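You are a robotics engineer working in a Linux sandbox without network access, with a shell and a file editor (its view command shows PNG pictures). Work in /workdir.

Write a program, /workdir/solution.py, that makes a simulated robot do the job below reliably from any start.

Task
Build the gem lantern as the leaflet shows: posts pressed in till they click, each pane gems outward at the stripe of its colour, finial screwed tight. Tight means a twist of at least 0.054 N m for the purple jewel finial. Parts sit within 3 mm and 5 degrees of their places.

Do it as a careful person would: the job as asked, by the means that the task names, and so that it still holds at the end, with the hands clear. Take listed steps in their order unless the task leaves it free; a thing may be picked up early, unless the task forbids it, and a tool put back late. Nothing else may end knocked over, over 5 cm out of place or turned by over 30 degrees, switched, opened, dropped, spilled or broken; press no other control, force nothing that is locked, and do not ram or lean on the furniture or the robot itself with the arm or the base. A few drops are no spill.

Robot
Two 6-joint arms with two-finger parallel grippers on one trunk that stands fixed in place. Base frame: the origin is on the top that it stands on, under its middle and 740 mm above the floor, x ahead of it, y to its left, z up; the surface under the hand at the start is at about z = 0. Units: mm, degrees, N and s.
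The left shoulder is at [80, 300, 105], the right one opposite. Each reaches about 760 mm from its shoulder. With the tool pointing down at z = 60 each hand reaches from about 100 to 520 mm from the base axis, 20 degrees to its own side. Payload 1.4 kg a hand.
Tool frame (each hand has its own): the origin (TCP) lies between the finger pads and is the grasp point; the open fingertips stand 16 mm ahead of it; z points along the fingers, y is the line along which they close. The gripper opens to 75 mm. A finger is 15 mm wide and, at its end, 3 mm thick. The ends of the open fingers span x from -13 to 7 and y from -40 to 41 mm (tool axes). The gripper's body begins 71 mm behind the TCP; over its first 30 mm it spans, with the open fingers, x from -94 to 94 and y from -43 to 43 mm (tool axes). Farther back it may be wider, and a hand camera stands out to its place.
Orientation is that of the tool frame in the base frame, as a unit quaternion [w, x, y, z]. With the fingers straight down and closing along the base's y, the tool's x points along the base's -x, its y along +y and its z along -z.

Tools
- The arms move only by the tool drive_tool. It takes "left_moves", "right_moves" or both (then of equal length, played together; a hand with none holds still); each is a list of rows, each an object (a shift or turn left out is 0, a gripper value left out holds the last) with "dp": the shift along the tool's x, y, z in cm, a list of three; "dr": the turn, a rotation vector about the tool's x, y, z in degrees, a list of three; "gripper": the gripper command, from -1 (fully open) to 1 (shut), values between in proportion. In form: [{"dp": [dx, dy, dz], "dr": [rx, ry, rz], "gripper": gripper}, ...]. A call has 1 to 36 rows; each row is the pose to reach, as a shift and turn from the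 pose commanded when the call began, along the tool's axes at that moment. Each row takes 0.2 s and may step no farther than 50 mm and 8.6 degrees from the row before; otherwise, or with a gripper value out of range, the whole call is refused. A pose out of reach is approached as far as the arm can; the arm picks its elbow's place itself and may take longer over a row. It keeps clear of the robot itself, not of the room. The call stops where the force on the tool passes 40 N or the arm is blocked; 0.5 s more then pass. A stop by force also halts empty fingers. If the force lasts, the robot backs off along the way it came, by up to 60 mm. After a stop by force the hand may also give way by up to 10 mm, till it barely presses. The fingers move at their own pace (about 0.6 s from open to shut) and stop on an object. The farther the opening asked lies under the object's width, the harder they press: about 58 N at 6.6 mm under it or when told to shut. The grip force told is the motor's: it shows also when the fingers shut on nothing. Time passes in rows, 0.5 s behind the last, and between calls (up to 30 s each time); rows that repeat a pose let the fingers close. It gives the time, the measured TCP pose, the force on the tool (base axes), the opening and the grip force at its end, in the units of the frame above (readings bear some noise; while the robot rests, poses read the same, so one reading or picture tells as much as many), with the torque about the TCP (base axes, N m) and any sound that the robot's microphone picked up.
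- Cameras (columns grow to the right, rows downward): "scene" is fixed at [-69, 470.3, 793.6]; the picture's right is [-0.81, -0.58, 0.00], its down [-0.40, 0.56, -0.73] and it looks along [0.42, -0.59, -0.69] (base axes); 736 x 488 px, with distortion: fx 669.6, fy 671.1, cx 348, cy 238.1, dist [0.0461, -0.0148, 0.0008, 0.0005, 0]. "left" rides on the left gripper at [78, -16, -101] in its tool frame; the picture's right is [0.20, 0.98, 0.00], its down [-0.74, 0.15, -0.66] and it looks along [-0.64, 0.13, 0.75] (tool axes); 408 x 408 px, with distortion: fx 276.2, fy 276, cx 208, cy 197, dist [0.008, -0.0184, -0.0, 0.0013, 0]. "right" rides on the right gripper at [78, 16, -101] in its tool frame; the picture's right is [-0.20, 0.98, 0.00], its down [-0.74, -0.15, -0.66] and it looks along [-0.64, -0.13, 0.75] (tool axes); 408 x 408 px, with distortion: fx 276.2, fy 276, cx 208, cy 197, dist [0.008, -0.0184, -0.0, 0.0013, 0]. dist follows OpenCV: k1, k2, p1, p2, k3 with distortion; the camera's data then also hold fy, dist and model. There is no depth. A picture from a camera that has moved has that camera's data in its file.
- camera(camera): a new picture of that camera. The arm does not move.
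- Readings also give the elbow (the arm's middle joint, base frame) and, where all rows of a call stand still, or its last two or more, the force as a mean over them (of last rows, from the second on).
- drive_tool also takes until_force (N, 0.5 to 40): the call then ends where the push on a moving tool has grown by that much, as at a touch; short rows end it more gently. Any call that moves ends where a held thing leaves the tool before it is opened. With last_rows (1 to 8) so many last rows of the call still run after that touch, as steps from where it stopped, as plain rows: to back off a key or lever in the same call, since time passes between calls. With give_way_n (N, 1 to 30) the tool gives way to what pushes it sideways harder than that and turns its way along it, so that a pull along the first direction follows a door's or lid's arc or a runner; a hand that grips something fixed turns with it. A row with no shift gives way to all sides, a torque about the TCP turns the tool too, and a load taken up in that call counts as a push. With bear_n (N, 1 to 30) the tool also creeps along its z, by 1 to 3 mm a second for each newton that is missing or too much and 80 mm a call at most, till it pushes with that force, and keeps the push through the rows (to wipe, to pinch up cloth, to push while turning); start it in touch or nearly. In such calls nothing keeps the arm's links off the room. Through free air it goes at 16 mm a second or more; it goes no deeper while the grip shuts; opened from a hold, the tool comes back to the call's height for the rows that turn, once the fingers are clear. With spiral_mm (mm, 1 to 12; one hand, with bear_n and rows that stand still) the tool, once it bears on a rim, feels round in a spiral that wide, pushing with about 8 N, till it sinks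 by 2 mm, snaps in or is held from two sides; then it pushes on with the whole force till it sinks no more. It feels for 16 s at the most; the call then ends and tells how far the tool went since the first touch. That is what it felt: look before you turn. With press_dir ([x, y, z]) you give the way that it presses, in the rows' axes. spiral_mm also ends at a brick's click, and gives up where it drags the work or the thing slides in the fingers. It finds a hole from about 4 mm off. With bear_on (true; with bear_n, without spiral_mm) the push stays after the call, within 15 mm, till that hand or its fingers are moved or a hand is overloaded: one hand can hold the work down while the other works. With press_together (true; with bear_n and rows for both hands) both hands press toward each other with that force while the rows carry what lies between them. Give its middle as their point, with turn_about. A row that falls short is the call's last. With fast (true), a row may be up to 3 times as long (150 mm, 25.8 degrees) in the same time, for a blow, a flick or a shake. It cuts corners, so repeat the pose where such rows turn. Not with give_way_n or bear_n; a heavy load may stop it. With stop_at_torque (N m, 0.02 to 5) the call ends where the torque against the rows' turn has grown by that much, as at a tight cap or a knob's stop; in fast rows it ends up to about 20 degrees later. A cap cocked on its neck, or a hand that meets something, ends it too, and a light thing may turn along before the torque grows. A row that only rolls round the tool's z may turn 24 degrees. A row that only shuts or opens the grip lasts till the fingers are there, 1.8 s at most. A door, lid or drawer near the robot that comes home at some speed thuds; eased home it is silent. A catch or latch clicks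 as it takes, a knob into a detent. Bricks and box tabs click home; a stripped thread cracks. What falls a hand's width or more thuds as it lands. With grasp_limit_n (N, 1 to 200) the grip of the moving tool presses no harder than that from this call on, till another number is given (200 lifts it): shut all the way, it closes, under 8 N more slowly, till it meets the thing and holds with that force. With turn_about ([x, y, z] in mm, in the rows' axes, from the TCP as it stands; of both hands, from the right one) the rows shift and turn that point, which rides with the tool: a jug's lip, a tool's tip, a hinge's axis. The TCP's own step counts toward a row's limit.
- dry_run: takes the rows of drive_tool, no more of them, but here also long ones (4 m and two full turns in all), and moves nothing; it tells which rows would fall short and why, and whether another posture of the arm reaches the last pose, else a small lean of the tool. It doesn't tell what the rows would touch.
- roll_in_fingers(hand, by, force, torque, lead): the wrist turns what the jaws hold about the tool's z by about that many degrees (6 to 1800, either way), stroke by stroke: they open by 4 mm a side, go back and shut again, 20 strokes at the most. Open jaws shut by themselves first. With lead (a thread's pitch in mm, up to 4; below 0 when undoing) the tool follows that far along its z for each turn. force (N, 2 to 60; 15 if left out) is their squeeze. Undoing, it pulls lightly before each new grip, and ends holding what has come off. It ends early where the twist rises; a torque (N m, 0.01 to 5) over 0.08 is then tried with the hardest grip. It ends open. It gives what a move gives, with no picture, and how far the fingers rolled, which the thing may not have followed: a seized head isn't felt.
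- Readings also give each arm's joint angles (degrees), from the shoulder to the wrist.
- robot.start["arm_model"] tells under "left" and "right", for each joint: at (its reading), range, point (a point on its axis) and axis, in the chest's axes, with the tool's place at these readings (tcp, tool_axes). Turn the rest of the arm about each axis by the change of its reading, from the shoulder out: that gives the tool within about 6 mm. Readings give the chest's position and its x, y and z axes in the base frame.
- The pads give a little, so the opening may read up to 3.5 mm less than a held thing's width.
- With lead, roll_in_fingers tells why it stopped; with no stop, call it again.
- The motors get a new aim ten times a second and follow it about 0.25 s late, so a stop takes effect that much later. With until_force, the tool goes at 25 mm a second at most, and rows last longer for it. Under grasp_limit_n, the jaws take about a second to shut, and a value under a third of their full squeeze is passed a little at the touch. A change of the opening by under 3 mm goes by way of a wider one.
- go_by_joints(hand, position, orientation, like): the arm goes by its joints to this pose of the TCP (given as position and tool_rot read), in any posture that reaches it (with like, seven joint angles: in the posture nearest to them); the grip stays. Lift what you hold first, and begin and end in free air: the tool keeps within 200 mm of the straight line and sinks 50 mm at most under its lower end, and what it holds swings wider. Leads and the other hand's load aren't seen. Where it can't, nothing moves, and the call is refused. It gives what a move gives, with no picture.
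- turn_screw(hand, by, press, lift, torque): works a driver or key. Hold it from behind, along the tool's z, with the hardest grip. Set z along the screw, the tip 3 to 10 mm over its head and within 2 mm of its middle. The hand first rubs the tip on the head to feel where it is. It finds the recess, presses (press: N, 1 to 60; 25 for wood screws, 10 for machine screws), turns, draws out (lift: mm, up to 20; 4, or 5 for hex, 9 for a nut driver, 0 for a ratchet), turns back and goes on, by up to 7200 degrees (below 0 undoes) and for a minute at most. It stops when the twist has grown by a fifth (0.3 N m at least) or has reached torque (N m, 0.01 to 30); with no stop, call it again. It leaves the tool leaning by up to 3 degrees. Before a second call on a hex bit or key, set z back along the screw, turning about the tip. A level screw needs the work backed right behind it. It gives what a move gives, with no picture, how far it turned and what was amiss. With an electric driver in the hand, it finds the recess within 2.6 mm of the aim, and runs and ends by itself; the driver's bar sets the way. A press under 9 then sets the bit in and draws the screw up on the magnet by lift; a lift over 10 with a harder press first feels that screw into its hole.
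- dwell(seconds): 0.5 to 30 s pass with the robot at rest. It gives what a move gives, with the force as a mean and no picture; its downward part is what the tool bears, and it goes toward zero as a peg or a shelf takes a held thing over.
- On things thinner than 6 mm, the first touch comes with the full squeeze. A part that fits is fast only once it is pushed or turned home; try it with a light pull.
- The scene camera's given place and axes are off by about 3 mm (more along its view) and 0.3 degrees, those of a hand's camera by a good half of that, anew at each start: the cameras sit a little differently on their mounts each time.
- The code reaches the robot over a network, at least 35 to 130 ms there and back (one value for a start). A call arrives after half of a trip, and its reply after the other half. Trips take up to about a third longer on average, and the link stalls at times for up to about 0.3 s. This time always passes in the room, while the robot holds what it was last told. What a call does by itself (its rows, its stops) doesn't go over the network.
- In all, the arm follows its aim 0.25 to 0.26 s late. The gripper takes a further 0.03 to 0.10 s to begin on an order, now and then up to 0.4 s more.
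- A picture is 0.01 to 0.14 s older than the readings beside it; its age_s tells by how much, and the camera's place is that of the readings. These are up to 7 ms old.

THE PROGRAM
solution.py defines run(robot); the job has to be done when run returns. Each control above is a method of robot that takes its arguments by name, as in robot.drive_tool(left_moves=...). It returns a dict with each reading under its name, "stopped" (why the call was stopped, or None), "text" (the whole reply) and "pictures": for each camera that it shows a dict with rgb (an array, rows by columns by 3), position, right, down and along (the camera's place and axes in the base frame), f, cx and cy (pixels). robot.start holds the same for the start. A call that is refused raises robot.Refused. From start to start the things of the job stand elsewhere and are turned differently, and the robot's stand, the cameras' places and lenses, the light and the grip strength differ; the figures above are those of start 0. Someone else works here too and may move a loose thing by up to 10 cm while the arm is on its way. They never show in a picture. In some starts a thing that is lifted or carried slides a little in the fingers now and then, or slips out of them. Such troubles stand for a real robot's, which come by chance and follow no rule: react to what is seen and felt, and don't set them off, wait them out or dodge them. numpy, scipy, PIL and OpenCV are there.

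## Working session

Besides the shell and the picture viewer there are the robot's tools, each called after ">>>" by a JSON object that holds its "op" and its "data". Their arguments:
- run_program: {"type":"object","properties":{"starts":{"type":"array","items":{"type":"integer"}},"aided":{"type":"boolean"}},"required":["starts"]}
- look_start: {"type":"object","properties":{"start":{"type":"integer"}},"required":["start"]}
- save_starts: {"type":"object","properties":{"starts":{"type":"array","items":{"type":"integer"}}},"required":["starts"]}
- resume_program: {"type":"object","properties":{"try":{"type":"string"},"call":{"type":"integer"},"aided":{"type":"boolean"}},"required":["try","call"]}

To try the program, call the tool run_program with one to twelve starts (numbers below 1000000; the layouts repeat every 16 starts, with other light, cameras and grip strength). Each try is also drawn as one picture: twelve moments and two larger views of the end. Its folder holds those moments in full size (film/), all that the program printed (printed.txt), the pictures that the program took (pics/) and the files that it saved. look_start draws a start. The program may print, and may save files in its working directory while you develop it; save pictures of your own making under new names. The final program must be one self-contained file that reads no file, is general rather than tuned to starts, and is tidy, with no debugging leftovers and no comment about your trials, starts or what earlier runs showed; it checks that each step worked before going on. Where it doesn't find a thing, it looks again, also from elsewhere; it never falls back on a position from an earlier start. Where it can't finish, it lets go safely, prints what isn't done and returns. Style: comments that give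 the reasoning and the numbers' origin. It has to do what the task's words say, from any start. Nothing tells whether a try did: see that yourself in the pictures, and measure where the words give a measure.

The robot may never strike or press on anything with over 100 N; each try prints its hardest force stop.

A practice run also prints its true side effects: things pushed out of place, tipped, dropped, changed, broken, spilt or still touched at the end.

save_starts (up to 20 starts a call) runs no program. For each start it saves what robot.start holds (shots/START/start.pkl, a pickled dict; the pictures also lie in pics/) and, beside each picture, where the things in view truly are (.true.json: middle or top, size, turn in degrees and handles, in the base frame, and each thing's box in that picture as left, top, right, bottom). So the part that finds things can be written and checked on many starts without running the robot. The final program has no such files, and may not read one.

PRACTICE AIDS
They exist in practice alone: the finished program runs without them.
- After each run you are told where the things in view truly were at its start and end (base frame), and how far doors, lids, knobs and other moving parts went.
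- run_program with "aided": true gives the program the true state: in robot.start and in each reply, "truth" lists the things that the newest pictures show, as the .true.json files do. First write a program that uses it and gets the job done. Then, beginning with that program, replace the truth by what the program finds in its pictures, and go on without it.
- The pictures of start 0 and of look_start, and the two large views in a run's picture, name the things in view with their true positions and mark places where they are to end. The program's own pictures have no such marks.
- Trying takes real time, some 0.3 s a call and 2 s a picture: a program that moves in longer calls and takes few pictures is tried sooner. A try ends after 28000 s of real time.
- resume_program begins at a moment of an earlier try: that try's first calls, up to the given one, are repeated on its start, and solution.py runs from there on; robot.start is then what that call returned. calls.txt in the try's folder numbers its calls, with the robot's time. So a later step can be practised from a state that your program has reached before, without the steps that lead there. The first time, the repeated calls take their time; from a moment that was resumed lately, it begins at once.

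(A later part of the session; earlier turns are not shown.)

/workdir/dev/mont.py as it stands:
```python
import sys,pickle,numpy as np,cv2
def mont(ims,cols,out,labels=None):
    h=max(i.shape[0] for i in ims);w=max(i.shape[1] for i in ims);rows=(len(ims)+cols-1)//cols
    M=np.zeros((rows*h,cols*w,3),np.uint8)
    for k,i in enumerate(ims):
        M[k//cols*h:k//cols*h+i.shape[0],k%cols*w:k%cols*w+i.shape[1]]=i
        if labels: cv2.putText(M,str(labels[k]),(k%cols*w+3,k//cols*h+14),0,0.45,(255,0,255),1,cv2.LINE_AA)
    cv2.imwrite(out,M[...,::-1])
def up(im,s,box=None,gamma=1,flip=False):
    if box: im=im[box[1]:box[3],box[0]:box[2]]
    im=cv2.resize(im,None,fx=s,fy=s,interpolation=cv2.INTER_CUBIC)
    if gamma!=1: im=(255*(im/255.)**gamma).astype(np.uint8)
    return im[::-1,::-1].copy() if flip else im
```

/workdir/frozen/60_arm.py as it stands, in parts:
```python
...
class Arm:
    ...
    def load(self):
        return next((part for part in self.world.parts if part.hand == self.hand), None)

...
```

```bash
cd /workdir/dev; cat > t91.py <<'E'
import json,glob,sys,numpy as np
for s in sys.argv[1:]:
    s,a=s.split(':');a=int(a)
    d=f'/workdir/runs/{s}'
    fs=sorted(glob.glob(d+'/pics/*.png'),key=lambda g:int(g.split('/')[-1].split('_')[0]))
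    print('==',s,len(fs))
    out=[]
    for f in fs:
        n=f.split('/')[-1][:-4]
        if int(n.split('_')[0])<a: continue
        if 'scene' in f: out.append(n[:5]);continue
        j=json.load(open(f[:-3]+'json'));t=np.array(j['position'])+127*np.array(j['along'])
        out.append(f"{n[:5]}({t[0]:.0f},{t[1]:.0f},{t[2]:.0f})")
    print(' '.join(out))
E
python3 t91.py 063_start1042:338 063_start1045:314 063_start1044:282 063_start1049:372
```

```text
== 063_start1042 132
338_r(312,-247,162) 339_s 341_r(304,-392,103) 344_r(304,-391,69) 350_r(311,-201,209) 351_s 353_r(311,-200,199) 363_r(312,-201,219) 364_s 366_r(301,-558,78) 369_s 371_r(301,-565,130) 373_r(305,-558,127) 375_r(306,-560,129) 377_s 380_s 383_r(360,-568,126) 385_r(342,-585,122) 387_r(355,-577,78) 390_r(355,-577,47) 396_r(310,-201,236) 397_s 399_r(310,-204,237) 400_s 402_r(310,-203,231) 408_r(310,-199,218) 410_r(310,-202,218) 414_r(305,-203,248) 416_r(310,-203,250) 418_r(311,-203,220) 429_r(310,-202,219) 440_r(311,-203,219) 451_r(311,-203,218) 461_r(311,-202,216) 472_r(310,-203,216) 483_r(311,-203,215) 494_r(310,-203,213) 530_s
== 063_start1045 123
314_r(320,9,170) 315_s 317_s 318_s 320_r(276,-235,102) 323_r(277,-240,67) 330_r(295,54,216) 331_s 333_r(297,54,203) 345_r(296,54,226) 346_s 348_r(312,-340,83) 351_r(310,-338,50) 354_s 356_r(316,-347,130) 358_s 360_r(383,-333,129) 362_r(384,-320,128) 364_r(380,-331,78) 367_r(377,-329,49) 373_r(303,52,246) 374_s 376_r(307,48,243) 377_s 379_r(308,48,237) 386_r(299,54,229) 388_r(301,51,229) 392_r(297,45,259) 396_l(304,42,252) 398_l(306,41,220) 409_l(305,40,221) 419_l(306,41,219) 430_l(306,42,218) 441_l(306,41,218) 452_l(306,41,216) 463_l(306,41,215) 503_s
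== 063_start1044 119
282_r(270,90,165) 283_s 286_l(397,-97,154) 289_l(397,-97,118) 296_l(288,31,248) 297_s 303_l(290,31,222) 310_l(289,30,172) 311_s 313_l(274,-168,123) 316_s 319_r(289,-154,146) 321_s 323_r(302,-70,144) 325_r(314,-83,146) 328_l(313,-85,117) 331_l(308,-87,79) 338_l(308,81,215) 339_s 341_l(310,81,207) 353_l(310,78,226) 354_s 356_l(217,-282,99) 359_l(215,-286,66) 367_l(307,88,249) 368_s 370_l(300,81,248) 371_s 373_l(302,80,244) 379_l(308,89,234) 381_l(303,87,235) 385_l(299,92,261) 387_l(304,80,259) 389_l(305,79,226) 400_l(305,78,226) 411_l(305,79,225) 422_l(306,78,224) 433_l(305,79,222) 444_l(306,78,222) 480_s
== 063_start1049 136
372_r(268,-206,158) 373_s 375_r(233,-427,102) 378_r(232,-429,66) 386_s 388_r(234,-429,141) 390_s 392_r(257,-409,141) 394_r(260,-406,141) 396_r(258,-409,101) 399_r(257,-411,66) 405_r(312,-208,205) 406_s 408_r(313,-206,196) 418_r(314,-205,215) 419_s 421_r(297,-645,67) 424_r(298,-645,34) 432_r(310,-205,232) 433_s 435_r(312,-209,231) 436_s 438_r(311,-208,225) 444_r(311,-203,216) 446_r(310,-207,216) 450_r(307,-207,242) 452_r(311,-207,246) 454_r(311,-208,216) 465_r(312,-208,215) 476_r(311,-206,214) 486_r(311,-208,214) 497_r(312,-207,212) 508_r(311,-207,212) 519_r(311,-207,211) 555_s
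```

```bash
cd /workdir/dev; cat > t92.py <<'E'
import glob,sys,numpy as np
from PIL import Image
from mont import mont
ims=[];lab=[]
for s,ns in (('1042',[366,371,383,390]),('1045',[348,351,356,367]),('1044',[296,310,313,331]),('1049',[375,378,388,399])):
    for n in ns:
        f=[g for g in glob.glob(f'/workdir/runs/063_start{s}/pics/{n}_*.png') if 'scene' not in g][0]
        ims.append(np.array(Image.open(f).convert('RGB').rotate(180).resize((340,340))));lab.append(f'{s} {n}')
mont(ims,4,'/workdir/tmp/b.png',lab)
E
python3 t92.py; cd ..; sed -n 315,332p runs/063_start1045/calls.txt; echo; sed -n 340,356p runs/063_start1049/calls.txt
```

```text
315 570.9 s drive_tool
316 571.0 s camera
317 572.3 s drive_tool
318 574.3 s drive_tool
319 574.4 s camera
320 577.3 s drive_tool
321 577.4 s camera
322 580.7 s drive_tool
323 580.8 s camera
324 584.7 s drive_tool
325 584.8 s camera
326 589.7 s drive_tool
327 589.8 s camera
328 593.6 s drive_tool
329 593.7 s camera
330 595.1 s drive_tool
331 597.5 s drive_tool
332 597.5 s camera

340 637.5 s camera
341 644.8 s drive_tool
342 644.9 s camera
343 646.2 s drive_tool
344 648.8 s drive_tool
345 648.9 s camera
346 650.2 s drive_tool
347 651.5 s drive_tool
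348 653.5 s drive_tool
349 656.1 s drive_tool
350 659.1 s drive_tool
351 660.5 s drive_tool
352 661.7 s drive_tool
353 661.8 s camera
354 665.1 s drive_tool
355 665.2 s camera
356 669.0 s drive_tool
```

View /workdir/tmp/b.png

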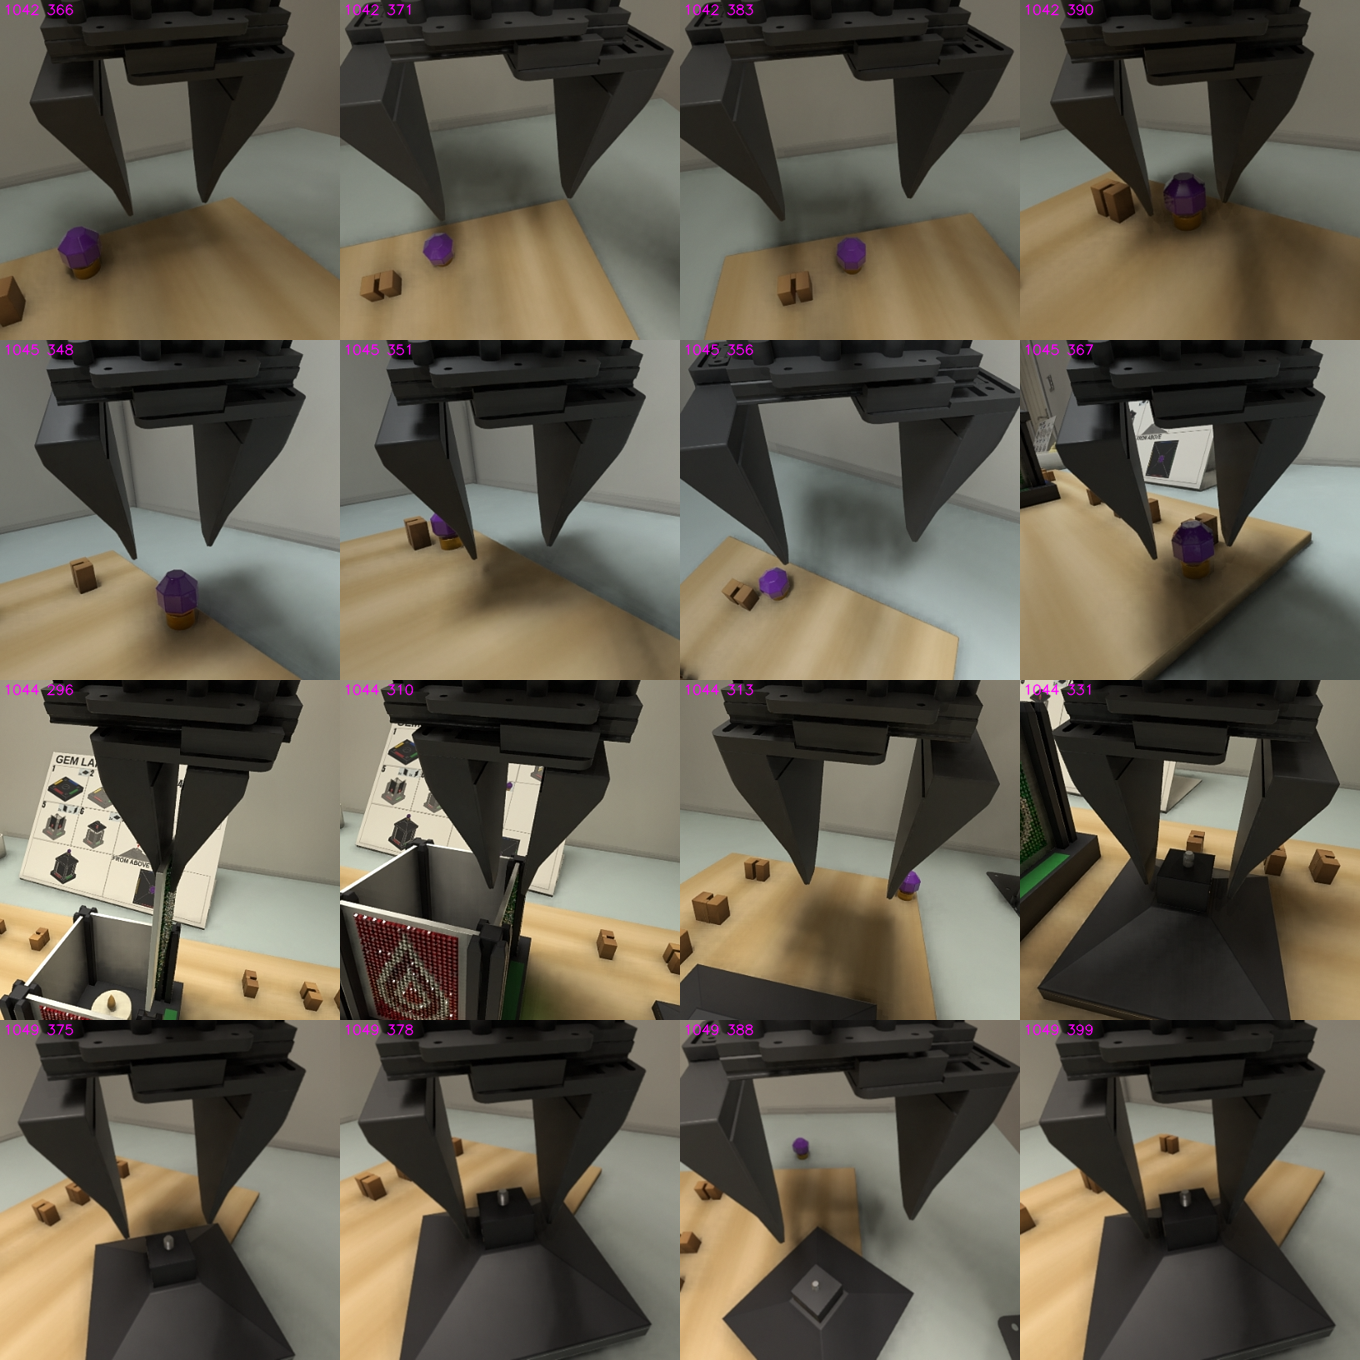

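>>> {"op": "run_program", "data": {"starts": [1052,1053,1054,1055,1056,1057,1058,1059,1060,1061,1062,1063]}}

```text
start 1052: the program ran to its end; ended at 839 s after 415 calls; force stops 0; side effects: none; picture: runs/064_start1052/film.png
truly, at the start (base frame, mm): battery candle middle [227.0, 153.0, 38.0], turned -175.0 degrees; blue gem pane middle [403.0, 355.0, 58.0], turned -90.0 degrees; yellow gem pane middle [403.0, 235.0, 58.0], turned -90.0 degrees; green gem pane middle [403.0, -145.0, 58.0], turned -90.0 degrees; red gem pane middle [403.0, -265.0, 58.0], turned -90.0 degrees; black lantern roof middle [260.0, -177.0, 40.0], turned -79.0 degrees; grooved corner post middle [260.0, 360.0, 70.0], turned -90.0 degrees; grooved corner post middle [260.0, 310.0, 70.0], turned -90.0 degrees; grooved corner post middle [260.0, 260.0, 70.0], turned -90.0 degrees; grooved corner post middle [260.0, 210.0, 70.0], turned -90.0 degrees; purple jewel finial middle [310.0, -366.0, 16.0], turned -127.0 degrees; lantern project board middle [345.0, 45.0, 16.0], turned -90.0 degrees; black lantern plinth middle [310.0, 45.0, 21.0], turned -90.0 degrees; pink t-shirt middle [314.0, 585.0, 36.0], its own corners (two of the hem, then the upper outer ends) [[307.0, 649.0, 5.0], [294.0, 617.0, 6.0], [333.0, 507.0, 5.0], [282.0, 663.0, 6.0]], the middle of its top edge [346.0, 644.0, 37.0], 20% lying open; white washing basket middle [415.0, 590.0, 30.0], turned -90.0 degrees; gem lantern leaflet middle [630.0, -14.0, 133.0], turned -88.0 degrees
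truly, at the end (base frame, mm): red gem pane middle [264.0, 45.0, 82.0], turned -91.0 degrees; black lantern roof middle [310.0, 45.0, 156.0], turned -1.0 degrees; grooved corner post middle [265.0, 90.0, 77.0], turned -90.0 degrees; grooved corner post middle [265.0, 0.0, 77.0], turned -179.0 degrees; grooved corner post middle [355.0, 0.0, 77.0], turned -180.0 degrees; purple jewel finial middle [310.0, 45.0, 195.0], turned 51.0 degrees; pink t-shirt middle [314.0, 585.0, 36.0], its own corners (two of the hem, then the upper outer ends) [[307.0, 649.0, 5.0], [294.0, 617.0, 6.0], [333.0, 507.0, 5.0], [282.0, 663.0, 6.0]], the middle of its top edge [346.0, 644.0, 37.0], 20% lying open; white washing basket middle [415.0, 590.0, 30.0], turned -90.0 degrees
The finial bears a twist of 0.16 N m
Done: the lantern is built

start 1053: the program ran to its end; ended at 937 s after 468 calls; force stops 0; side effects: none; picture: runs/064_start1053/film.png
truly, at the start (base frame, mm): battery candle middle [234.0, -187.0, 38.0], turned 142.0 degrees; blue gem pane middle [403.0, 255.0, 58.0], turned -90.0 degrees; yellow gem pane middle [403.0, 135.0, 58.0], turned -90.0 degrees; green gem pane middle [403.0, -245.0, 58.0], turned -90.0 degrees; red gem pane middle [403.0, -365.0, 58.0], turned -90.0 degrees; black lantern roof middle [239.0, -346.0, 40.0], turned 17.0 degrees; grooved corner post middle [260.0, 260.0, 70.0], turned -90.0 degrees; grooved corner post middle [260.0, 210.0, 70.0], turned -90.0 degrees; grooved corner post middle [260.0, 160.0, 70.0], turned -90.0 degrees; grooved corner post middle [260.0, 110.0, 70.0], turned -90.0 degrees; white washing basket middle [415.0, 490.0, 30.0], turned -90.0 degrees; pink t-shirt middle [314.0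, 485.0, 36.0], its own corners (two of the hem, then the upper outer ends) [[307.0, 549.0, 5.0], [294.0, 517.0, 6.0], [333.0, 407.0, 5.0], [282.0, 563.0, 6.0]], the middle of its top edge [346.0, 544.0, 37.0], 20% lying open; yellow t-shirt middle [558.0, 485.0, 36.0], its own corners (two of the hem, then the upper outer ends) [[551.0, 549.0, 5.0], [538.0, 517.0, 6.0], [577.0, 407.0, 5.0], [526.0, 563.0, 6.0]], the middle of its top edge [590.0, 544.0, 37.0], 20% lying open; black lantern plinth middle [310.0, -55.0, 21.0], turned -90.0 degrees; lantern project board middle [345.0, -55.0, 16.0], turned -90.0 degrees; gem lantern leaflet middle [598.0, 8.0, 133.0], turned -91.0 degrees
truly, at the end (base frame, mm): blue gem pane middle [356.0, -55.0, 82.0], turned 90.0 degrees; yellow gem pane middle [310.0, -9.0, 82.0], turned 180.0 degrees; green gem pane middle [310.0, -101.0, 82.0], turned 0.0 degrees; red gem pane middle [264.0, -54.0, 82.0], turned -91.0 degrees; black lantern roof middle [310.0, -55.0, 156.0], turned 179.0 degrees; grooved corner post middle [265.0, -10.0, 77.0], turned 180.0 degrees; grooved corner post middle [355.0, -10.0, 77.0], turned -90.0 degrees; grooved corner post middle [265.0, -100.0, 77.0], turned 179.0 degrees; grooved corner post middle [355.0, -100.0, 77.0], turned -1.0 degrees; purple jewel finial middle [310.0, -55.0, 195.0], turned -157.0 degrees; pink t-shirt middle [314.0, 485.0, 36.0], its own corners (two of the hem, then the upper outer ends) [[307.0, 549.0, 5.0], [294.0, 517.0, 6.0], [333.0, 407.0, 5.0], [282.0, 563.0, 6.0]], the middle of its top edge [346.0, 544.0, 37.0], 20% lying open; white washing basket middle [415.0, 490.0, 30.0], turned -90.0 degrees; black lantern plinth middle [310.0, -55.0, 21.0], turned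 -90.0 degrees
The finial bears a twist of 0.17 N m
Done: the lantern is built

start 1054: the program ran to its end; ended at 1074 s after 509 calls; force stops 0; side effects: none; picture: runs/064_start1054/film.png
truly, at the start (base frame, mm): battery candle middle [89.0, -108.0, 29.0], turned 103.0 degrees; blue gem pane middle [403.0, 205.0, 58.0], turned -90.0 degrees; yellow gem pane middle [403.0, 85.0, 58.0], turned -90.0 degrees; green gem pane middle [403.0, -295.0, 58.0], turned -90.0 degrees; red gem pane middle [403.0, -415.0, 58.0], turned -90.0 degrees; black lantern roof middle [196.0, -378.0, 38.0], turned 91.0 degrees; grooved corner post middle [260.0, 210.0, 70.0], turned -90.0 degrees; grooved corner post middle [260.0, 160.0, 70.0], turned -90.0 degrees; grooved corner post middle [260.0, 110.0, 70.0], turned -90.0 degrees; grooved corner post middle [260.0, 60.0, 70.0], turned -90.0 degrees; purple jewel finial middle [369.0, -458.0, 25.0], turned 124.0 degrees; white washing basket middle [415.0, 440.0, 30.0], turned -90.0 degrees; pink t-shirt middle [314.0, 435.0, 36.0], its own corners (two of the hem, then the upper outer ends) [[307.0, 499.0, 5.0], [294.0, 467.0, 6.0], [333.0, 357.0, 5.0], [282.0, 513.0, 6.0]], the middle of its top edge [346.0, 494.0, 37.0], 20% lying open; yellow t-shirt middle [558.0, 435.0, 36.0], its own corners (two of the hem, then the upper outer ends) [[551.0, 499.0, 5.0], [538.0, 467.0, 6.0], [577.0, 357.0, 5.0], [526.0, 513.0, 6.0]], the middle of its top edge [590.0, 494.0, 37.0], 20% lying open; black lantern plinth middle [310.0, -105.0, 21.0], turned -90.0 degrees; lantern project board middle [345.0, -105.0, 16.0], turned -90.0 degrees
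truly, at the end (base frame, mm): battery candle middle [310.0, -105.0, 54.0], turned -107.0 degrees; blue gem pane middle [355.0, -106.0, 82.0], turned 90.0 degrees; yellow gem pane middle [309.0, -60.0, 82.0], turned -180.0 degrees; red gem pane middle [264.0, -106.0, 82.0], turned -91.0 degrees; black lantern roof middle [309.0, -105.0, 156.0], turned -1.0 degrees; grooved corner post middle [264.0, -60.0, 77.0], turned 180.0 degrees; grooved corner post middle [354.0, -60.0, 77.0], turned -90.0 degrees; grooved corner post middle [264.0, -150.0, 77.0], turned 179.0 degrees; grooved corner post middle [354.0, -150.0, 77.0], turned -180.0 degrees; purple jewel finial middle [309.0, -105.0, 195.0], turned 158.0 degrees; pink t-shirt middle [314.0, 435.0, 36.0], its own corners (two of the hem, then the upper outer ends) [[307.0, 499.0, 5.0], [294.0, 467.0, 6.0], [333.0, 357.0, 5.0], [282.0, 513.0, 6.0]], the middle of its top edge [346.0, 494.0, 37.0], 20% lying open; white washing basket middle [415.0, 440.0, 30.0], turned -90.0 degrees; black lantern plinth middle [309.0, -105.0, 21.0], turned -90.0 degrees; yellow t-shirt middle [558.0, 435.0, 36.0], its own corners (two of the hem, then the upper outer ends) [[551.0, 499.0, 5.0], [538.0, 467.0, 6.0], [577.0, 357.0, 5.0], [526.0, 513.0, 6.0]], the middle of its top edge [590.0, 494.0, 37.0], 20% lying open
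Lost the post 3; looking for it
The finial bears a twist of 0.12 N m
Done: the lantern is built

start 1055: the program ran to its end; ended at 959 s after 501 calls; force stops 0; side effects: none; picture: runs/064_start1055/film.png
truly, at the start (base frame, mm): battery candle middle [424.0, -312.0, 38.0], turned -104.0 degrees; blue gem pane middle [403.0, 105.0, 58.0], turned -90.0 degrees; yellow gem pane middle [403.0, -15.0, 58.0], turned -90.0 degrees; green gem pane middle [403.0, -395.0, 58.0], turned -90.0 degrees; red gem pane middle [403.0, -515.0, 58.0], turned -90.0 degrees; black lantern roof middle [187.0, -483.0, 38.0], turned 29.0 degrees; grooved corner post middle [260.0, 110.0, 70.0], turned -90.0 degrees; grooved corner post middle [260.0, 60.0, 70.0], turned -90.0 degrees; grooved corner post middle [260.0, 10.0, 70.0], turned -90.0 degrees; grooved corner post middle [260.0, -40.0, 70.0], turned -90.0 degrees; purple jewel finial middle [284.0, -618.0, 16.0], turned 165.0 degrees; white washing basket middle [415.0, 340.0, 30.0], turned -90.0 degrees; pink t-shirt middle [314.0, 335.0, 36.0], its own corners (two of the hem, then the upper outer ends) [[307.0, 399.0, 5.0], [294.0, 367.0, 6.0], [333.0, 257.0, 5.0], [282.0, 413.0, 6.0]], the middle of its top edge [346.0, 394.0, 37.0], 20% lying open; black lantern plinth middle [310.0, -205.0, 21.0], turned -90.0 degrees; lantern project board middle [345.0, -205.0, 16.0], turned -90.0 degrees; yellow t-shirt middle [558.0, 335.0, 36.0], its own corners (two of the hem, then the upper outer ends) [[551.0, 399.0, 5.0], [538.0, 367.0, 6.0], [577.0, 257.0, 5.0], [526.0, 413.0, 6.0]], the middle of its top edge [590.0, 394.0, 37.0], 20% lying open
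truly, at the end (base frame, mm): blue gem pane middle [356.0, -205.0, 82.0], turned 90.0 degrees; green gem pane middle [310.0, -252.0, 82.0], turned 0.0 degrees; black lantern roof middle [309.0, -206.0, 156.0], turned 180.0 degrees; grooved corner post middle [265.0, -161.0, 77.0], turned 0.0 degrees; grooved corner post middle [355.0, -251.0, 77.0], turned -89.0 degrees; purple jewel finial middle [309.0, -206.0, 195.0], turned -73.0 degrees; pink t-shirt middle [314.0, 335.0, 36.0], its own corners (two of the hem, then the upper outer ends) [[307.0, 399.0, 5.0], [294.0, 367.0, 6.0], [333.0, 257.0, 5.0], [282.0, 413.0, 6.0]], the middle of its top edge [346.0, 394.0, 37.0], 20% lying open; black lantern plinth middle [310.0, -206.0, 21.0], turned -90.0 degrees; white washing basket middle [415.0, 340.0, 30.0], turned -90.0 degrees; lantern project board middle [345.0, -205.0, 16.0], turned -90.0 degrees; yellow t-shirt middle [558.0, 335.0, 36.0], its own corners (two of the hem, then the upper outer ends) [[551.0, 399.0, 5.0], [538.0, 367.0, 6.0], [577.0, 257.0, 5.0], [526.0, 413.0, 6.0]], the middle of its top edge [590.0, 394.0, 37.0], 20% lying open
The finial bears a twist of 0.17 N m
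Done: the lantern is built

start 1056: the program ran to its end; ended at 957 s after 511 calls; force stops 0; side effects: none; picture: runs/064_start1056/film.png
truly, at the start (base frame, mm): battery candle middle [415.0, -174.0, 38.0], turned 106.0 degrees; blue gem pane middle [403.0, 105.0, 58.0], turned -90.0 degrees; yellow gem pane middle [403.0, -15.0, 58.0], turned -90.0 degrees; green gem pane middle [403.0, -395.0, 58.0], turned -90.0 degrees; red gem pane middle [403.0, -515.0, 58.0], turned -90.0 degrees; black lantern roof middle [219.0, -448.0, 40.0], turned -41.0 degrees; grooved corner post middle [260.0, 110.0, 70.0], turned -90.0 degrees; grooved corner post middle [260.0, 60.0, 70.0], turned -90.0 degrees; grooved corner post middle [260.0, 10.0, 70.0], turned -90.0 degrees; grooved corner post middle [260.0, -40.0, 70.0], turned -90.0 degrees; purple jewel finial middle [236.0, -593.0, 25.0], turned 171.0 degrees; white washing basket middle [415.0, 340.0, 30.0], turned -90.0 degrees; pink t-shirt middle [314.0, 335.0, 36.0], its own corners (two of the hem, then the upper outer ends) [[307.0, 399.0, 5.0], [294.0, 367.0, 6.0], [333.0, 257.0, 5.0], [282.0, 413.0, 6.0]], the middle of its top edge [346.0, 394.0, 37.0], 20% lying open; black lantern plinth middle [310.0, -205.0, 21.0], turned -90.0 degrees; lantern project board middle [345.0, -205.0, 16.0], turned -90.0 degrees; yellow t-shirt middle [558.0, 335.0, 36.0], its own corners (two of the hem, then the upper outer ends) [[551.0, 399.0, 5.0], [538.0, 367.0, 6.0], [577.0, 257.0, 5.0], [526.0, 413.0, 6.0]], the middle of its top edge [590.0, 394.0, 37.0], 20% lying open
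truly, at the end (base frame, mm): blue gem pane middle [356.0, -205.0, 82.0], turned 89.0 degrees; red gem pane middle [264.0, -205.0, 82.0], turned -90.0 degrees; black lantern roof middle [310.0, -205.0, 156.0], turned -1.0 degrees; grooved corner post middle [265.0, -160.0, 77.0], turned -180.0 degrees; grooved corner post middle [265.0, -250.0, 77.0], turned 179.0 degrees; purple jewel finial middle [310.0, -205.0, 195.0], turned -72.0 degrees; pink t-shirt middle [314.0, 335.0, 36.0], its own corners (two of the hem, then the upper outer ends) [[307.0, 399.0, 5.0], [294.0, 367.0, 6.0], [333.0, 257.0, 5.0], [282.0, 413.0, 6.0]], the middle of its top edge [346.0, 394.0, 37.0], 20% lying open; black lantern plinth middle [310.0, -205.0, 21.0], turned -90.0 degrees; white washing basket middle [415.0, 340.0, 30.0], turned -90.0 degrees; lantern project board middle [345.0, -205.0, 16.0], turned -90.0 degrees; yellow t-shirt middle [558.0, 335.0, 36.0], its own corners (two of the hem, then the upper outer ends) [[551.0, 399.0, 5.0], [538.0, 367.0, 6.0], [577.0, 257.0, 5.0], [526.0, 413.0, 6.0]], the middle of its top edge [590.0, 394.0, 37.0], 20% lying open
The finial bears a twist of 0.18 N m
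Done: the lantern is built

start 1057: the program ran to its end; ended at 1042 s after 499 calls; force stops 0; side effects: none; picture: runs/064_start1057/film.png
truly, at the start (base frame, mm): battery candle middle [426.0, -183.0, 38.0], turned 34.0 degrees; blue gem pane middle [403.0, 105.0, 58.0], turned -90.0 degrees; yellow gem pane middle [403.0, -15.0, 58.0], turned -90.0 degrees; green gem pane middle [403.0, -395.0, 58.0], turned -90.0 degrees; red gem pane middle [403.0, -515.0, 58.0], turned -90.0 degrees; black lantern roof middle [164.0, -487.0, 37.0], turned -64.0 degrees; grooved corner post middle [260.0, 110.0, 70.0], turned -90.0 degrees; grooved corner post middle [260.0, 60.0, 70.0], turned -90.0 degrees; grooved corner post middle [260.0, 10.0, 70.0], turned -90.0 degrees; grooved corner post middle [260.0, -40.0, 70.0], turned -90.0 degrees; white washing basket middle [415.0, 340.0, 30.0], turned -90.0 degrees; pink t-shirt middle [314.0, 335.0, 36.0], its own corners (two of the hem, then the upper outer ends) [[307.0, 399.0, 5.0], [294.0, 367.0, 6.0], [333.0, 257.0, 5.0], [282.0, 413.0, 6.0]], the middle of its top edge [346.0, 394.0, 37.0], 20% lying open; black lantern plinth middle [310.0, -205.0, 21.0], turned -90.0 degrees; lantern project board middle [345.0, -205.0, 16.0], turned -90.0 degrees; yellow t-shirt middle [558.0, 335.0, 36.0], its own corners (two of the hem, then the upper outer ends) [[551.0, 399.0, 5.0], [538.0, 367.0, 6.0], [577.0, 257.0, 5.0], [526.0, 413.0, 6.0]], the middle of its top edge [590.0, 394.0, 37.0], 20% lying open; gem lantern leaflet middle [647.0, -264.0, 133.0], turned -93.0 degrees
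truly, at the end (base frame, mm): blue gem pane middle [356.0, -206.0, 82.0], turned 90.0 degrees; yellow gem pane middle [309.0, -159.0, 82.0], turned 179.0 degrees; black lantern roof middle [310.0, -205.0, 156.0], turned 89.0 degrees; grooved corner post middle [355.0, -160.0, 77.0], turned -179.0 degrees; grooved corner post middle [265.0, -250.0, 77.0], turned -179.0 degrees; pink t-shirt middle [314.0, 335.0, 36.0], its own corners (two of the hem, then the upper outer ends) [[307.0, 399.0, 5.0], [294.0, 367.0, 6.0], [333.0, 257.0, 5.0], [282.0, 413.0, 6.0]], the middle of its top edge [346.0, 394.0, 37.0], 20% lying open; black lantern plinth middle [310.0, -205.0, 21.0], turned -90.0 degrees; white washing basket middle [415.0, 340.0, 30.0], turned -90.0 degrees; lantern project board middle [345.0, -205.0, 16.0], turned -90.0 degrees
The finial bears a twist of 0.18 N m
Done: the lantern is built

start 1058: the program ran to its end; ended at 941 s after 478 calls; force stops 0; side effects: none; picture: runs/064_start1058/film.png
truly, at the start (base frame, mm): battery candle middle [421.0, -270.0, 38.0], turned 31.0 degrees; blue gem pane middle [403.0, 105.0, 58.0], turned -90.0 degrees; yellow gem pane middle [403.0, -15.0, 58.0], turned -90.0 degrees; green gem pane middle [403.0, -395.0, 58.0], turned -90.0 degrees; red gem pane middle [403.0, -515.0, 58.0], turned -90.0 degrees; black lantern roof middle [302.0, -390.0, 40.0], turned -81.0 degrees; grooved corner post middle [260.0, 110.0, 70.0], turned -90.0 degrees; grooved corner post middle [260.0, 60.0, 70.0], turned -90.0 degrees; grooved corner post middle [260.0, 10.0, 70.0], turned -90.0 degrees; grooved corner post middle [260.0, -40.0, 70.0], turned -90.0 degrees; purple jewel finial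 middle [301.0, -552.0, 25.0], turned -172.0 degrees; white washing basket middle [415.0, 340.0, 30.0], turned -90.0 degrees; pink t-shirt middle [314.0, 335.0, 36.0], its own corners (two of the hem, then the upper outer ends) [[307.0, 399.0, 5.0], [294.0, 367.0, 6.0], [333.0, 257.0, 5.0], [282.0, 413.0, 6.0]], the middle of its top edge [346.0, 394.0, 37.0], 20% lying open; yellow t-shirt middle [558.0, 335.0, 36.0], its own corners (two of the hem, then the upper outer ends) [[551.0, 399.0, 5.0], [538.0, 367.0, 6.0], [577.0, 257.0, 5.0], [526.0, 413.0, 6.0]], the middle of its top edge [590.0, 394.0, 37.0], 20% lying open; black lantern plinth middle [310.0, -205.0, 21.0], turned -90.0 degrees; lantern project board middle [345.0, -205.0, 16.0], turned -90.0 degrees
truly, at the end (base frame, mm): blue gem pane middle [356.0, -206.0, 82.0], turned 90.0 degrees; red gem pane middle [264.0, -205.0, 82.0], turned -91.0 degrees; black lantern roof middle [310.0, -205.0, 156.0], turned -91.0 degrees; grooved corner post middle [265.0, -160.0, 77.0], turned -179.0 degrees; grooved corner post middle [355.0, -161.0, 77.0], turned -1.0 degrees; grooved corner post middle [264.0, -250.0, 77.0], turned -179.0 degrees; purple jewel finial middle [310.0, -205.0, 195.0], turned 19.0 degrees; pink t-shirt middle [314.0, 335.0, 36.0], its own corners (two of the hem, then the upper outer ends) [[307.0, 399.0, 5.0], [294.0, 367.0, 6.0], [333.0, 257.0, 5.0], [282.0, 413.0, 6.0]], the middle of its top edge [346.0, 394.0, 37.0], 20% lying open; black lantern plinth middle [310.0, -205.0, 21.0], turned -90.0 degrees; white washing basket middle [415.0, 340.0, 30.0], turned -90.0 degrees; lantern project board middle [345.0, -205.0, 16.0], turned -90.0 degrees
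The finial bears a twist of 0.16 N m
Done: the lantern is built

start 1059: the program ran to its end; ended at 1107 s after 539 calls; force stops 0; side effects: none; picture: runs/064_start1059/film.png
truly, at the start (base frame, mm): battery candle middle [198.0, -141.0, 33.0], turned -179.0 degrees; blue gem pane middle [403.0, 205.0, 58.0], turned -90.0 degrees; yellow gem pane middle [403.0, 85.0, 58.0], turned -90.0 degrees; green gem pane middle [403.0, -295.0, 58.0], turned -90.0 degrees; red gem pane middle [403.0, -415.0, 58.0], turned -90.0 degrees; black lantern roof middle [194.0, -317.0, 38.0], turned -13.0 degrees; grooved corner post middle [260.0, 210.0, 70.0], turned -90.0 degrees; grooved corner post middle [260.0, 160.0, 70.0], turned -90.0 degrees; grooved corner post middle [260.0, 110.0, 70.0], turned -90.0 degrees; grooved corner post middle [260.0, 60.0, 70.0], turned -90.0 degrees; purple jewel finial middle [259.0, -582.0, 13.0], turned 2.0 degrees; white washing basket middle [415.0, 440.0, 30.0], turned -90.0 degrees; pink t-shirt middle [314.0, 435.0, 36.0], its own corners (two of the hem, then the upper outer ends) [[307.0, 499.0, 5.0], [294.0, 467.0, 6.0], [333.0, 357.0, 5.0], [282.0, 513.0, 6.0]], the middle of its top edge [346.0, 494.0, 37.0], 20% lying open; yellow t-shirt middle [558.0, 435.0, 36.0], its own corners (two of the hem, then the upper outer ends) [[551.0, 499.0, 5.0], [538.0, 467.0, 6.0], [577.0, 357.0, 5.0], [526.0, 513.0, 6.0]], the middle of its top edge [590.0, 494.0, 37.0], 20% lying open; black lantern plinth middle [310.0, -105.0, 21.0], turned -90.0 degrees; lantern project board middle [345.0, -105.0, 16.0], turned -90.0 degrees
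truly, at the end (base frame, mm): battery candle middle [310.0, -106.0, 54.0], turned -41.0 degrees; blue gem pane middle [356.0, -105.0, 82.0], turned 90.0 degrees; yellow gem pane middle [310.0, -59.0, 82.0], turned 180.0 degrees; green gem pane middle [310.0, -152.0, 82.0], turned 0.0 degrees; red gem pane middle [264.0, -105.0, 82.0], turned -91.0 degrees; black lantern roof middle [310.0, -105.0, 156.0], turned -91.0 degrees; grooved corner post middle [265.0, -60.0, 77.0], turned 179.0 degrees; grooved corner post middle [355.0, -60.0, 77.0], turned -92.0 degrees; grooved corner post middle [265.0, -150.0, 77.0], turned 179.0 degrees; grooved corner post middle [355.0, -150.0, 77.0], turned 0.0 degrees; purple jewel finial middle [310.0, -105.0, 195.0], turned 20.0 degrees; pink t-shirt middle [314.0, 435.0, 36.0], its own corners (two of the hem, then the upper outer ends) [[307.0, 499.0, 5.0], [294.0, 467.0, 6.0], [333.0, 357.0, 5.0], [282.0, 513.0, 6.0]], the middle of its top edge [346.0, 494.0, 37.0], 20% lying open; white washing basket middle [415.0, 440.0, 30.0], turned -90.0 degrees; black lantern plinth middle [310.0, -105.0, 21.0], turned -90.0 degrees
The finial bears a twist of 0.13 N m
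Done: the lantern is built

start 1060: the program ran to its end; ended at 913 s after 439 calls; force stops 0; side effects: none; picture: runs/064_start1060/film.png
truly, at the start (base frame, mm): battery candle middle [334.0, -20.0, 38.0], turned -102.0 degrees; blue gem pane middle [403.0, 405.0, 58.0], turned -90.0 degrees; yellow gem pane middle [403.0, 285.0, 58.0], turned -90.0 degrees; green gem pane middle [403.0, -95.0, 58.0], turned -90.0 degrees; red gem pane middle [403.0, -215.0, 58.0], turned -90.0 degrees; grooved corner post middle [260.0, 410.0, 70.0], turned -90.0 degrees; grooved corner post middle [260.0, 360.0, 70.0], turned -90.0 degrees; grooved corner post middle [260.0, 310.0, 70.0], turned -90.0 degrees; grooved corner post middle [260.0, 260.0, 70.0], turned -90.0 degrees; purple jewel finial middle [230.0, -269.0, 25.0], turned 161.0 degrees; black lantern plinth middle [310.0, 95.0, 21.0], turned -90.0 degrees; lantern project board middle [345.0, 95.0, 16.0], turned -90.0 degrees; gem lantern leaflet middle [633.0, 200.0, 133.0], turned -97.0 degrees; pink t-shirt middle [314.0, 635.0, 36.0], its own corners (two of the hem, then the upper outer ends) [[307.0, 699.0, 5.0], [294.0, 667.0, 6.0], [333.0, 557.0, 5.0], [282.0, 713.0, 6.0]], the middle of its top edge [346.0, 694.0, 37.0], 20% lying open; white washing basket middle [415.0, 640.0, 30.0], turned -90.0 degrees; yellow t-shirt middle [558.0, 635.0, 36.0], its own corners (two of the hem, then the upper outer ends) [[551.0, 699.0, 5.0], [538.0, 667.0, 6.0], [577.0, 557.0, 5.0], [526.0, 713.0, 6.0]], the middle of its top edge [590.0, 694.0, 37.0], 20% lying open
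truly, at the end (base frame, mm): yellow gem pane middle [311.0, 141.0, 82.0], turned -180.0 degrees; red gem pane middle [264.0, 95.0, 82.0], turned -91.0 degrees; black lantern roof middle [310.0, 95.0, 156.0], turned -1.0 degrees; grooved corner post middle [265.0, 140.0, 77.0], turned -89.0 degrees; grooved corner post middle [355.0, 140.0, 77.0], turned -90.0 degrees; purple jewel finial middle [310.0, 95.0, 195.0], turned -69.0 degrees; pink t-shirt middle [314.0, 635.0, 36.0], its own corners (two of the hem, then the upper outer ends) [[307.0, 699.0, 5.0], [294.0, 667.0, 6.0], [333.0, 557.0, 5.0], [282.0, 713.0, 6.0]], the middle of its top edge [346.0, 694.0, 37.0], 20% lying open; black lantern plinth middle [310.0, 95.0, 21.0], turned -90.0 degrees; lantern project board middle [345.0, 95.0, 16.0], turned -90.0 degrees; white washing basket middle [415.0, 640.0, 30.0], turned -90.0 degrees
The finial bears a twist of 0.20 N m
Done: the lantern is built

start 1061: the program ran to its end; ended at 881 s after 419 calls; force stops 0; side effects: none; picture: runs/064_start1061/film.png
truly, at the start (base frame, mm): battery candle middle [300.0, -109.0, 38.0], turned 178.0 degrees; blue gem pane middle [403.0, 355.0, 58.0], turned -90.0 degrees; yellow gem pane middle [403.0, 235.0, 58.0], turned -90.0 degrees; green gem pane middle [403.0, -145.0, 58.0], turned -90.0 degrees; red gem pane middle [403.0, -265.0, 58.0], turned -90.0 degrees; black lantern roof middle [277.0, -227.0, 40.0], turned 93.0 degrees; grooved corner post middle [260.0, 360.0, 70.0], turned -90.0 degrees; grooved corner post middle [260.0, 310.0, 70.0], turned -90.0 degrees; grooved corner post middle [260.0, 260.0, 70.0], turned -90.0 degrees; grooved corner post middle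 [260.0, 210.0, 70.0], turned -90.0 degrees; purple jewel finial middle [314.0, -338.0, 25.0], turned -116.0 degrees; lantern project board middle [345.0, 45.0, 16.0], turned -90.0 degrees; black lantern plinth middle [310.0, 45.0, 21.0], turned -90.0 degrees; white washing basket middle [415.0, 590.0, 30.0], turned -90.0 degrees; pink t-shirt middle [314.0, 585.0, 36.0], its own corners (two of the hem, then the upper outer ends) [[307.0, 649.0, 5.0], [294.0, 617.0, 6.0], [333.0, 507.0, 5.0], [282.0, 663.0, 6.0]], the middle of its top edge [346.0, 644.0, 37.0], 20% lying open; gem lantern leaflet middle [614.0, 45.0, 133.0], turned -86.0 degrees
truly, at the end (base frame, mm): green gem pane middle [310.0, -1.0, 82.0], turned 0.0 degrees; red gem pane middle [264.0, 46.0, 82.0], turned -91.0 degrees; black lantern roof middle [310.0, 45.0, 156.0], turned -1.0 degrees; grooved corner post middle [265.0, 90.0, 77.0], turned -180.0 degrees; grooved corner post middle [265.0, 0.0, 77.0], turned 179.0 degrees; grooved corner post middle [355.0, 0.0, 77.0], turned -90.0 degrees; purple jewel finial middle [310.0, 45.0, 195.0], turned 4.0 degrees; pink t-shirt middle [314.0, 585.0, 36.0], its own corners (two of the hem, then the upper outer ends) [[307.0, 649.0, 5.0], [294.0, 617.0, 6.0], [333.0, 507.0, 5.0], [282.0, 663.0, 6.0]], the middle of its top edge [346.0, 644.0, 37.0], 20% lying open; white washing basket middle [415.0, 590.0, 30.0], turned -90.0 degrees
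The finial bears a twist of 0.19 N m
Done: the lantern is built

start 1062: the program ran to its end; ended at 855 s after 426 calls; force stops 0; side effects: none; picture: runs/064_start1062/film.png
truly, at the start (base frame, mm): battery candle middle [406.0, -172.0, 38.0], turned 97.0 degrees; blue gem pane middle [353.0, 455.0, 58.0], turned -90.0 degrees; yellow gem pane middle [353.0, 335.0, 58.0], turned -90.0 degrees; green gem pane middle [353.0, -45.0, 58.0], turned -90.0 degrees; red gem pane middle [353.0, -165.0, 58.0], turned -90.0 degrees; black lantern roof middle [243.0, -51.0, 40.0], turned -107.0 degrees; grooved corner post middle [210.0, 460.0, 70.0], turned -90.0 degrees; grooved corner post middle [210.0, 410.0, 70.0], turned -90.0 degrees; grooved corner post middle [210.0, 360.0, 70.0], turned -90.0 degrees; grooved corner post middle [210.0, 310.0, 70.0], turned -90.0 degrees; purple jewel finial middle [243.0, -247.0, 25.0], turned -46.0 degrees; pink t-shirt middle [264.0, 685.0, 36.0], its own corners (two of the hem, then the upper outer ends) [[257.0, 749.0, 5.0], [244.0, 717.0, 6.0], [283.0, 607.0, 5.0], [232.0, 763.0, 6.0]], the middle of its top edge [296.0, 744.0, 37.0], 20% lying open; white washing basket middle [365.0, 690.0, 30.0], turned -90.0 degrees; yellow t-shirt middle [508.0, 685.0, 36.0], its own corners (two of the hem, then the upper outer ends) [[501.0, 749.0, 5.0], [488.0, 717.0, 6.0], [527.0, 607.0, 5.0], [476.0, 763.0, 6.0]], the middle of its top edge [540.0, 744.0, 37.0], 20% lying open; black lantern plinth middle [260.0, 145.0, 21.0], turned -90.0 degrees; lantern project board middle [295.0, 145.0, 16.0], turned -90.0 degrees
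truly, at the end (base frame, mm): green gem pane middle [259.0, 100.0, 82.0], turned 0.0 degrees; red gem pane middle [214.0, 147.0, 82.0], turned -90.0 degrees; black lantern roof middle [260.0, 146.0, 156.0], turned -91.0 degrees; grooved corner post middle [215.0, 191.0, 77.0], turned -179.0 degrees; grooved corner post middle [215.0, 101.0, 77.0], turned -180.0 degrees; grooved corner post middle [305.0, 101.0, 77.0], turned -91.0 degrees; purple jewel finial middle [260.0, 146.0, 195.0], turned 24.0 degrees; black lantern plinth middle [260.0, 146.0, 21.0], turned -90.0 degrees; lantern project board middle [295.0, 145.0, 16.0], turned -90.0 degrees; pink t-shirt middle [264.0, 685.0, 36.0], its own corners (two of the hem, then the upper outer ends) [[257.0, 749.0, 5.0], [244.0, 717.0, 6.0], [283.0, 607.0, 5.0], [232.0, 763.0, 6.0]], the middle of its top edge [296.0, 744.0, 37.0], 20% lying open
The finial bears a twist of 0.21 N m
Done: the lantern is built

start 1063: the program ran to its end; ended at 1073 s after 557 calls; force stops 0; side effects: none; picture: runs/064_start1063/film.png
truly, at the start (base frame, mm): battery candle middle [252.0, -677.0, 29.0], turned 60.0 degrees; blue gem pane middle [403.0, 105.0, 58.0], turned -90.0 degrees; yellow gem pane middle [403.0, -15.0, 58.0], turned -90.0 degrees; green gem pane middle [403.0, -395.0, 58.0], turned -90.0 degrees; red gem pane middle [403.0, -515.0, 58.0], turned -90.0 degrees; black lantern roof middle [196.0, -509.0, 38.0], turned -156.0 degrees; grooved corner post middle [260.0, 110.0, 70.0], turned -90.0 degrees; grooved corner post middle [260.0, 60.0, 70.0], turned -90.0 degrees; grooved corner post middle [260.0, 10.0, 70.0], turned -90.0 degrees; grooved corner post middle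 [260.0, -40.0, 70.0], turned -90.0 degrees; white washing basket middle [415.0, 340.0, 30.0], turned -90.0 degrees; pink t-shirt middle [314.0, 335.0, 36.0], its own corners (two of the hem, then the upper outer ends) [[307.0, 399.0, 5.0], [294.0, 367.0, 6.0], [333.0, 257.0, 5.0], [282.0, 413.0, 6.0]], the middle of its top edge [346.0, 394.0, 37.0], 20% lying open; black lantern plinth middle [310.0, -205.0, 21.0], turned -90.0 degrees; lantern project board middle [345.0, -205.0, 16.0], turned -90.0 degrees; yellow t-shirt middle [558.0, 335.0, 36.0], its own corners (two of the hem, then the upper outer ends) [[551.0, 399.0, 5.0], [538.0, 367.0, 6.0], [577.0, 257.0, 5.0], [526.0, 413.0, 6.0]], the middle of its top edge [590.0, 394.0, 37.0], 20% lying open; gem lantern leaflet middle [658.0, -141.0, 133.0], turned -89.0 degrees
truly, at the end (base frame, mm): blue gem pane middle [355.0, -207.0, 82.0], turned 89.0 degrees; yellow gem pane middle [310.0, -160.0, 82.0], turned 179.0 degrees; red gem pane middle [264.0, -205.0, 82.0], turned -92.0 degrees; black lantern roof middle [309.0, -206.0, 156.0], turned -1.0 degrees; grooved corner post middle [265.0, -160.0, 77.0], turned 179.0 degrees; grooved corner post middle [355.0, -161.0, 77.0], turned 179.0 degrees; grooved corner post middle [264.0, -250.0, 77.0], turned 179.0 degrees; purple jewel finial middle [309.0, -206.0, 195.0], turned 173.0 degrees; pink t-shirt middle [314.0, 335.0, 36.0], its own corners (two of the hem, then the upper outer ends) [[307.0, 399.0, 5.0], [294.0, 367.0, 6.0], [333.0, 257.0, 5.0], [282.0, 413.0, 6.0]], the middle of its top edge [346.0, 394.0, 37.0], 20% lying open; white washing basket middle [415.0, 340.0, 30.0], turned -90.0 degrees; black lantern plinth middle [309.0, -206.0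, 21.0], turned -91.0 degrees; lantern project board middle [345.0, -205.0, 16.0], turned -90.0 degrees; yellow t-shirt middle [558.0, 335.0, 36.0], its own corners (two of the hem, then the upper outer ends) [[551.0, 399.0, 5.0], [538.0, 367.0, 6.0], [577.0, 257.0, 5.0], [526.0, 413.0, 6.0]], the middle of its top edge [590.0, 394.0, 37.0], 20% lying open
The finial bears a twist of 0.23 N m
Done: the lantern is built
```

```bash
cd /workdir/dev; python3 t74.py '064_*'; python3 t91.py 064_start1054:90 | cut -c1-1500; ls ../runs/064_start1057/film; md5sum ../solution.py
```

```text
== 064_start1054 137
090_r(266,51,122) 098_r(357,-157,153) 099_s 101_r(358,-156,144) 111_r(358,-154,160) 112_s 114_r(267,99,158) 118_r(266,100,123) 125_r(268,-157,153) 126_s 128_r(270,-158,155) 139_r(269,-158,161) 140_s 143_l(263,163,159) 147_l(265,162,126) 156_s 158_l(368,11,206) 160_s 162_l(326,107,209) 165_l(290,73,208) 168_r(384,-4,57) 172_r(381,-2,37) 179_r(350,-70,141) 180_s 182_r(349,-68,135) 187_r(350,-68,127) 189_r(349,-71,133) 196_r(350,-70,127) 208_r(351,-70,144) 209_s 212_l(262,214,159) 215_l(262,212,124) 221_l(268,-58,162) 222_s 224_l(269,-59,153) 232_l(269,-59,169) 233_s 235_l(405,208,137) 238_l(406,207,86) 246_l(310,-40,223) 247_s 253_l(309,-50,196) 261_l(310,-55,164) 262_s 265_r(312,-70,160) 268_r(313,-70,106) 274_r(350,-113,214) 275_s 283_r(353,-111,187) 291_r(357,-109,158) 292_s 295_l(406,83,141) 298_l(406,84,85) 304_l(403,208,121) 305_s 311_l(404,207,91) 319_l(405,208,136) 320_s 322_l(410,205,140) 325_l(411,205,86) 332_l(310,-42,222) 333_s 338_l(311,-49,198) 345_l(311,-56,166) 346_s 349_r(404,-408,133) 352_r(405,-409,72) 358_r(262,-112,206) 359_s 365_r(264,-113,178) 372_r(269,-112,159) 373_s 375_r(403,-295,135) 378_r(403,-297,81) 383_r(313,-159,215) 384_s 390_r(314,-158,189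) 397_r(314,-158,157) 398_s 400_r(204,-375,101) 403_r(202,-375,65) 409_r(310,-116,203) 410_s 412_r(312,-115,193) 422_r(313,-115,212) 423_s 425_r(371,-450,68) 428_r(371,-454,39) 435_r(311,-114,229) 436_s 438_r(313,-116,228) 439_s 441_r(313,-114,220) 448_r(312,-112,212) 450_r(313,-115,211) 454_r(310,-118,243) 4
00_0s.png
01_55s.png
02_79s.png
03_164s.png
04_279s.png
05_392s.png
06_478s.png
07_565s.png
08_717s.png
09_845s.png
10_944s.png
11_1042s.png
859d015bce53554026ada57205db2aa8  ../solution.py
```

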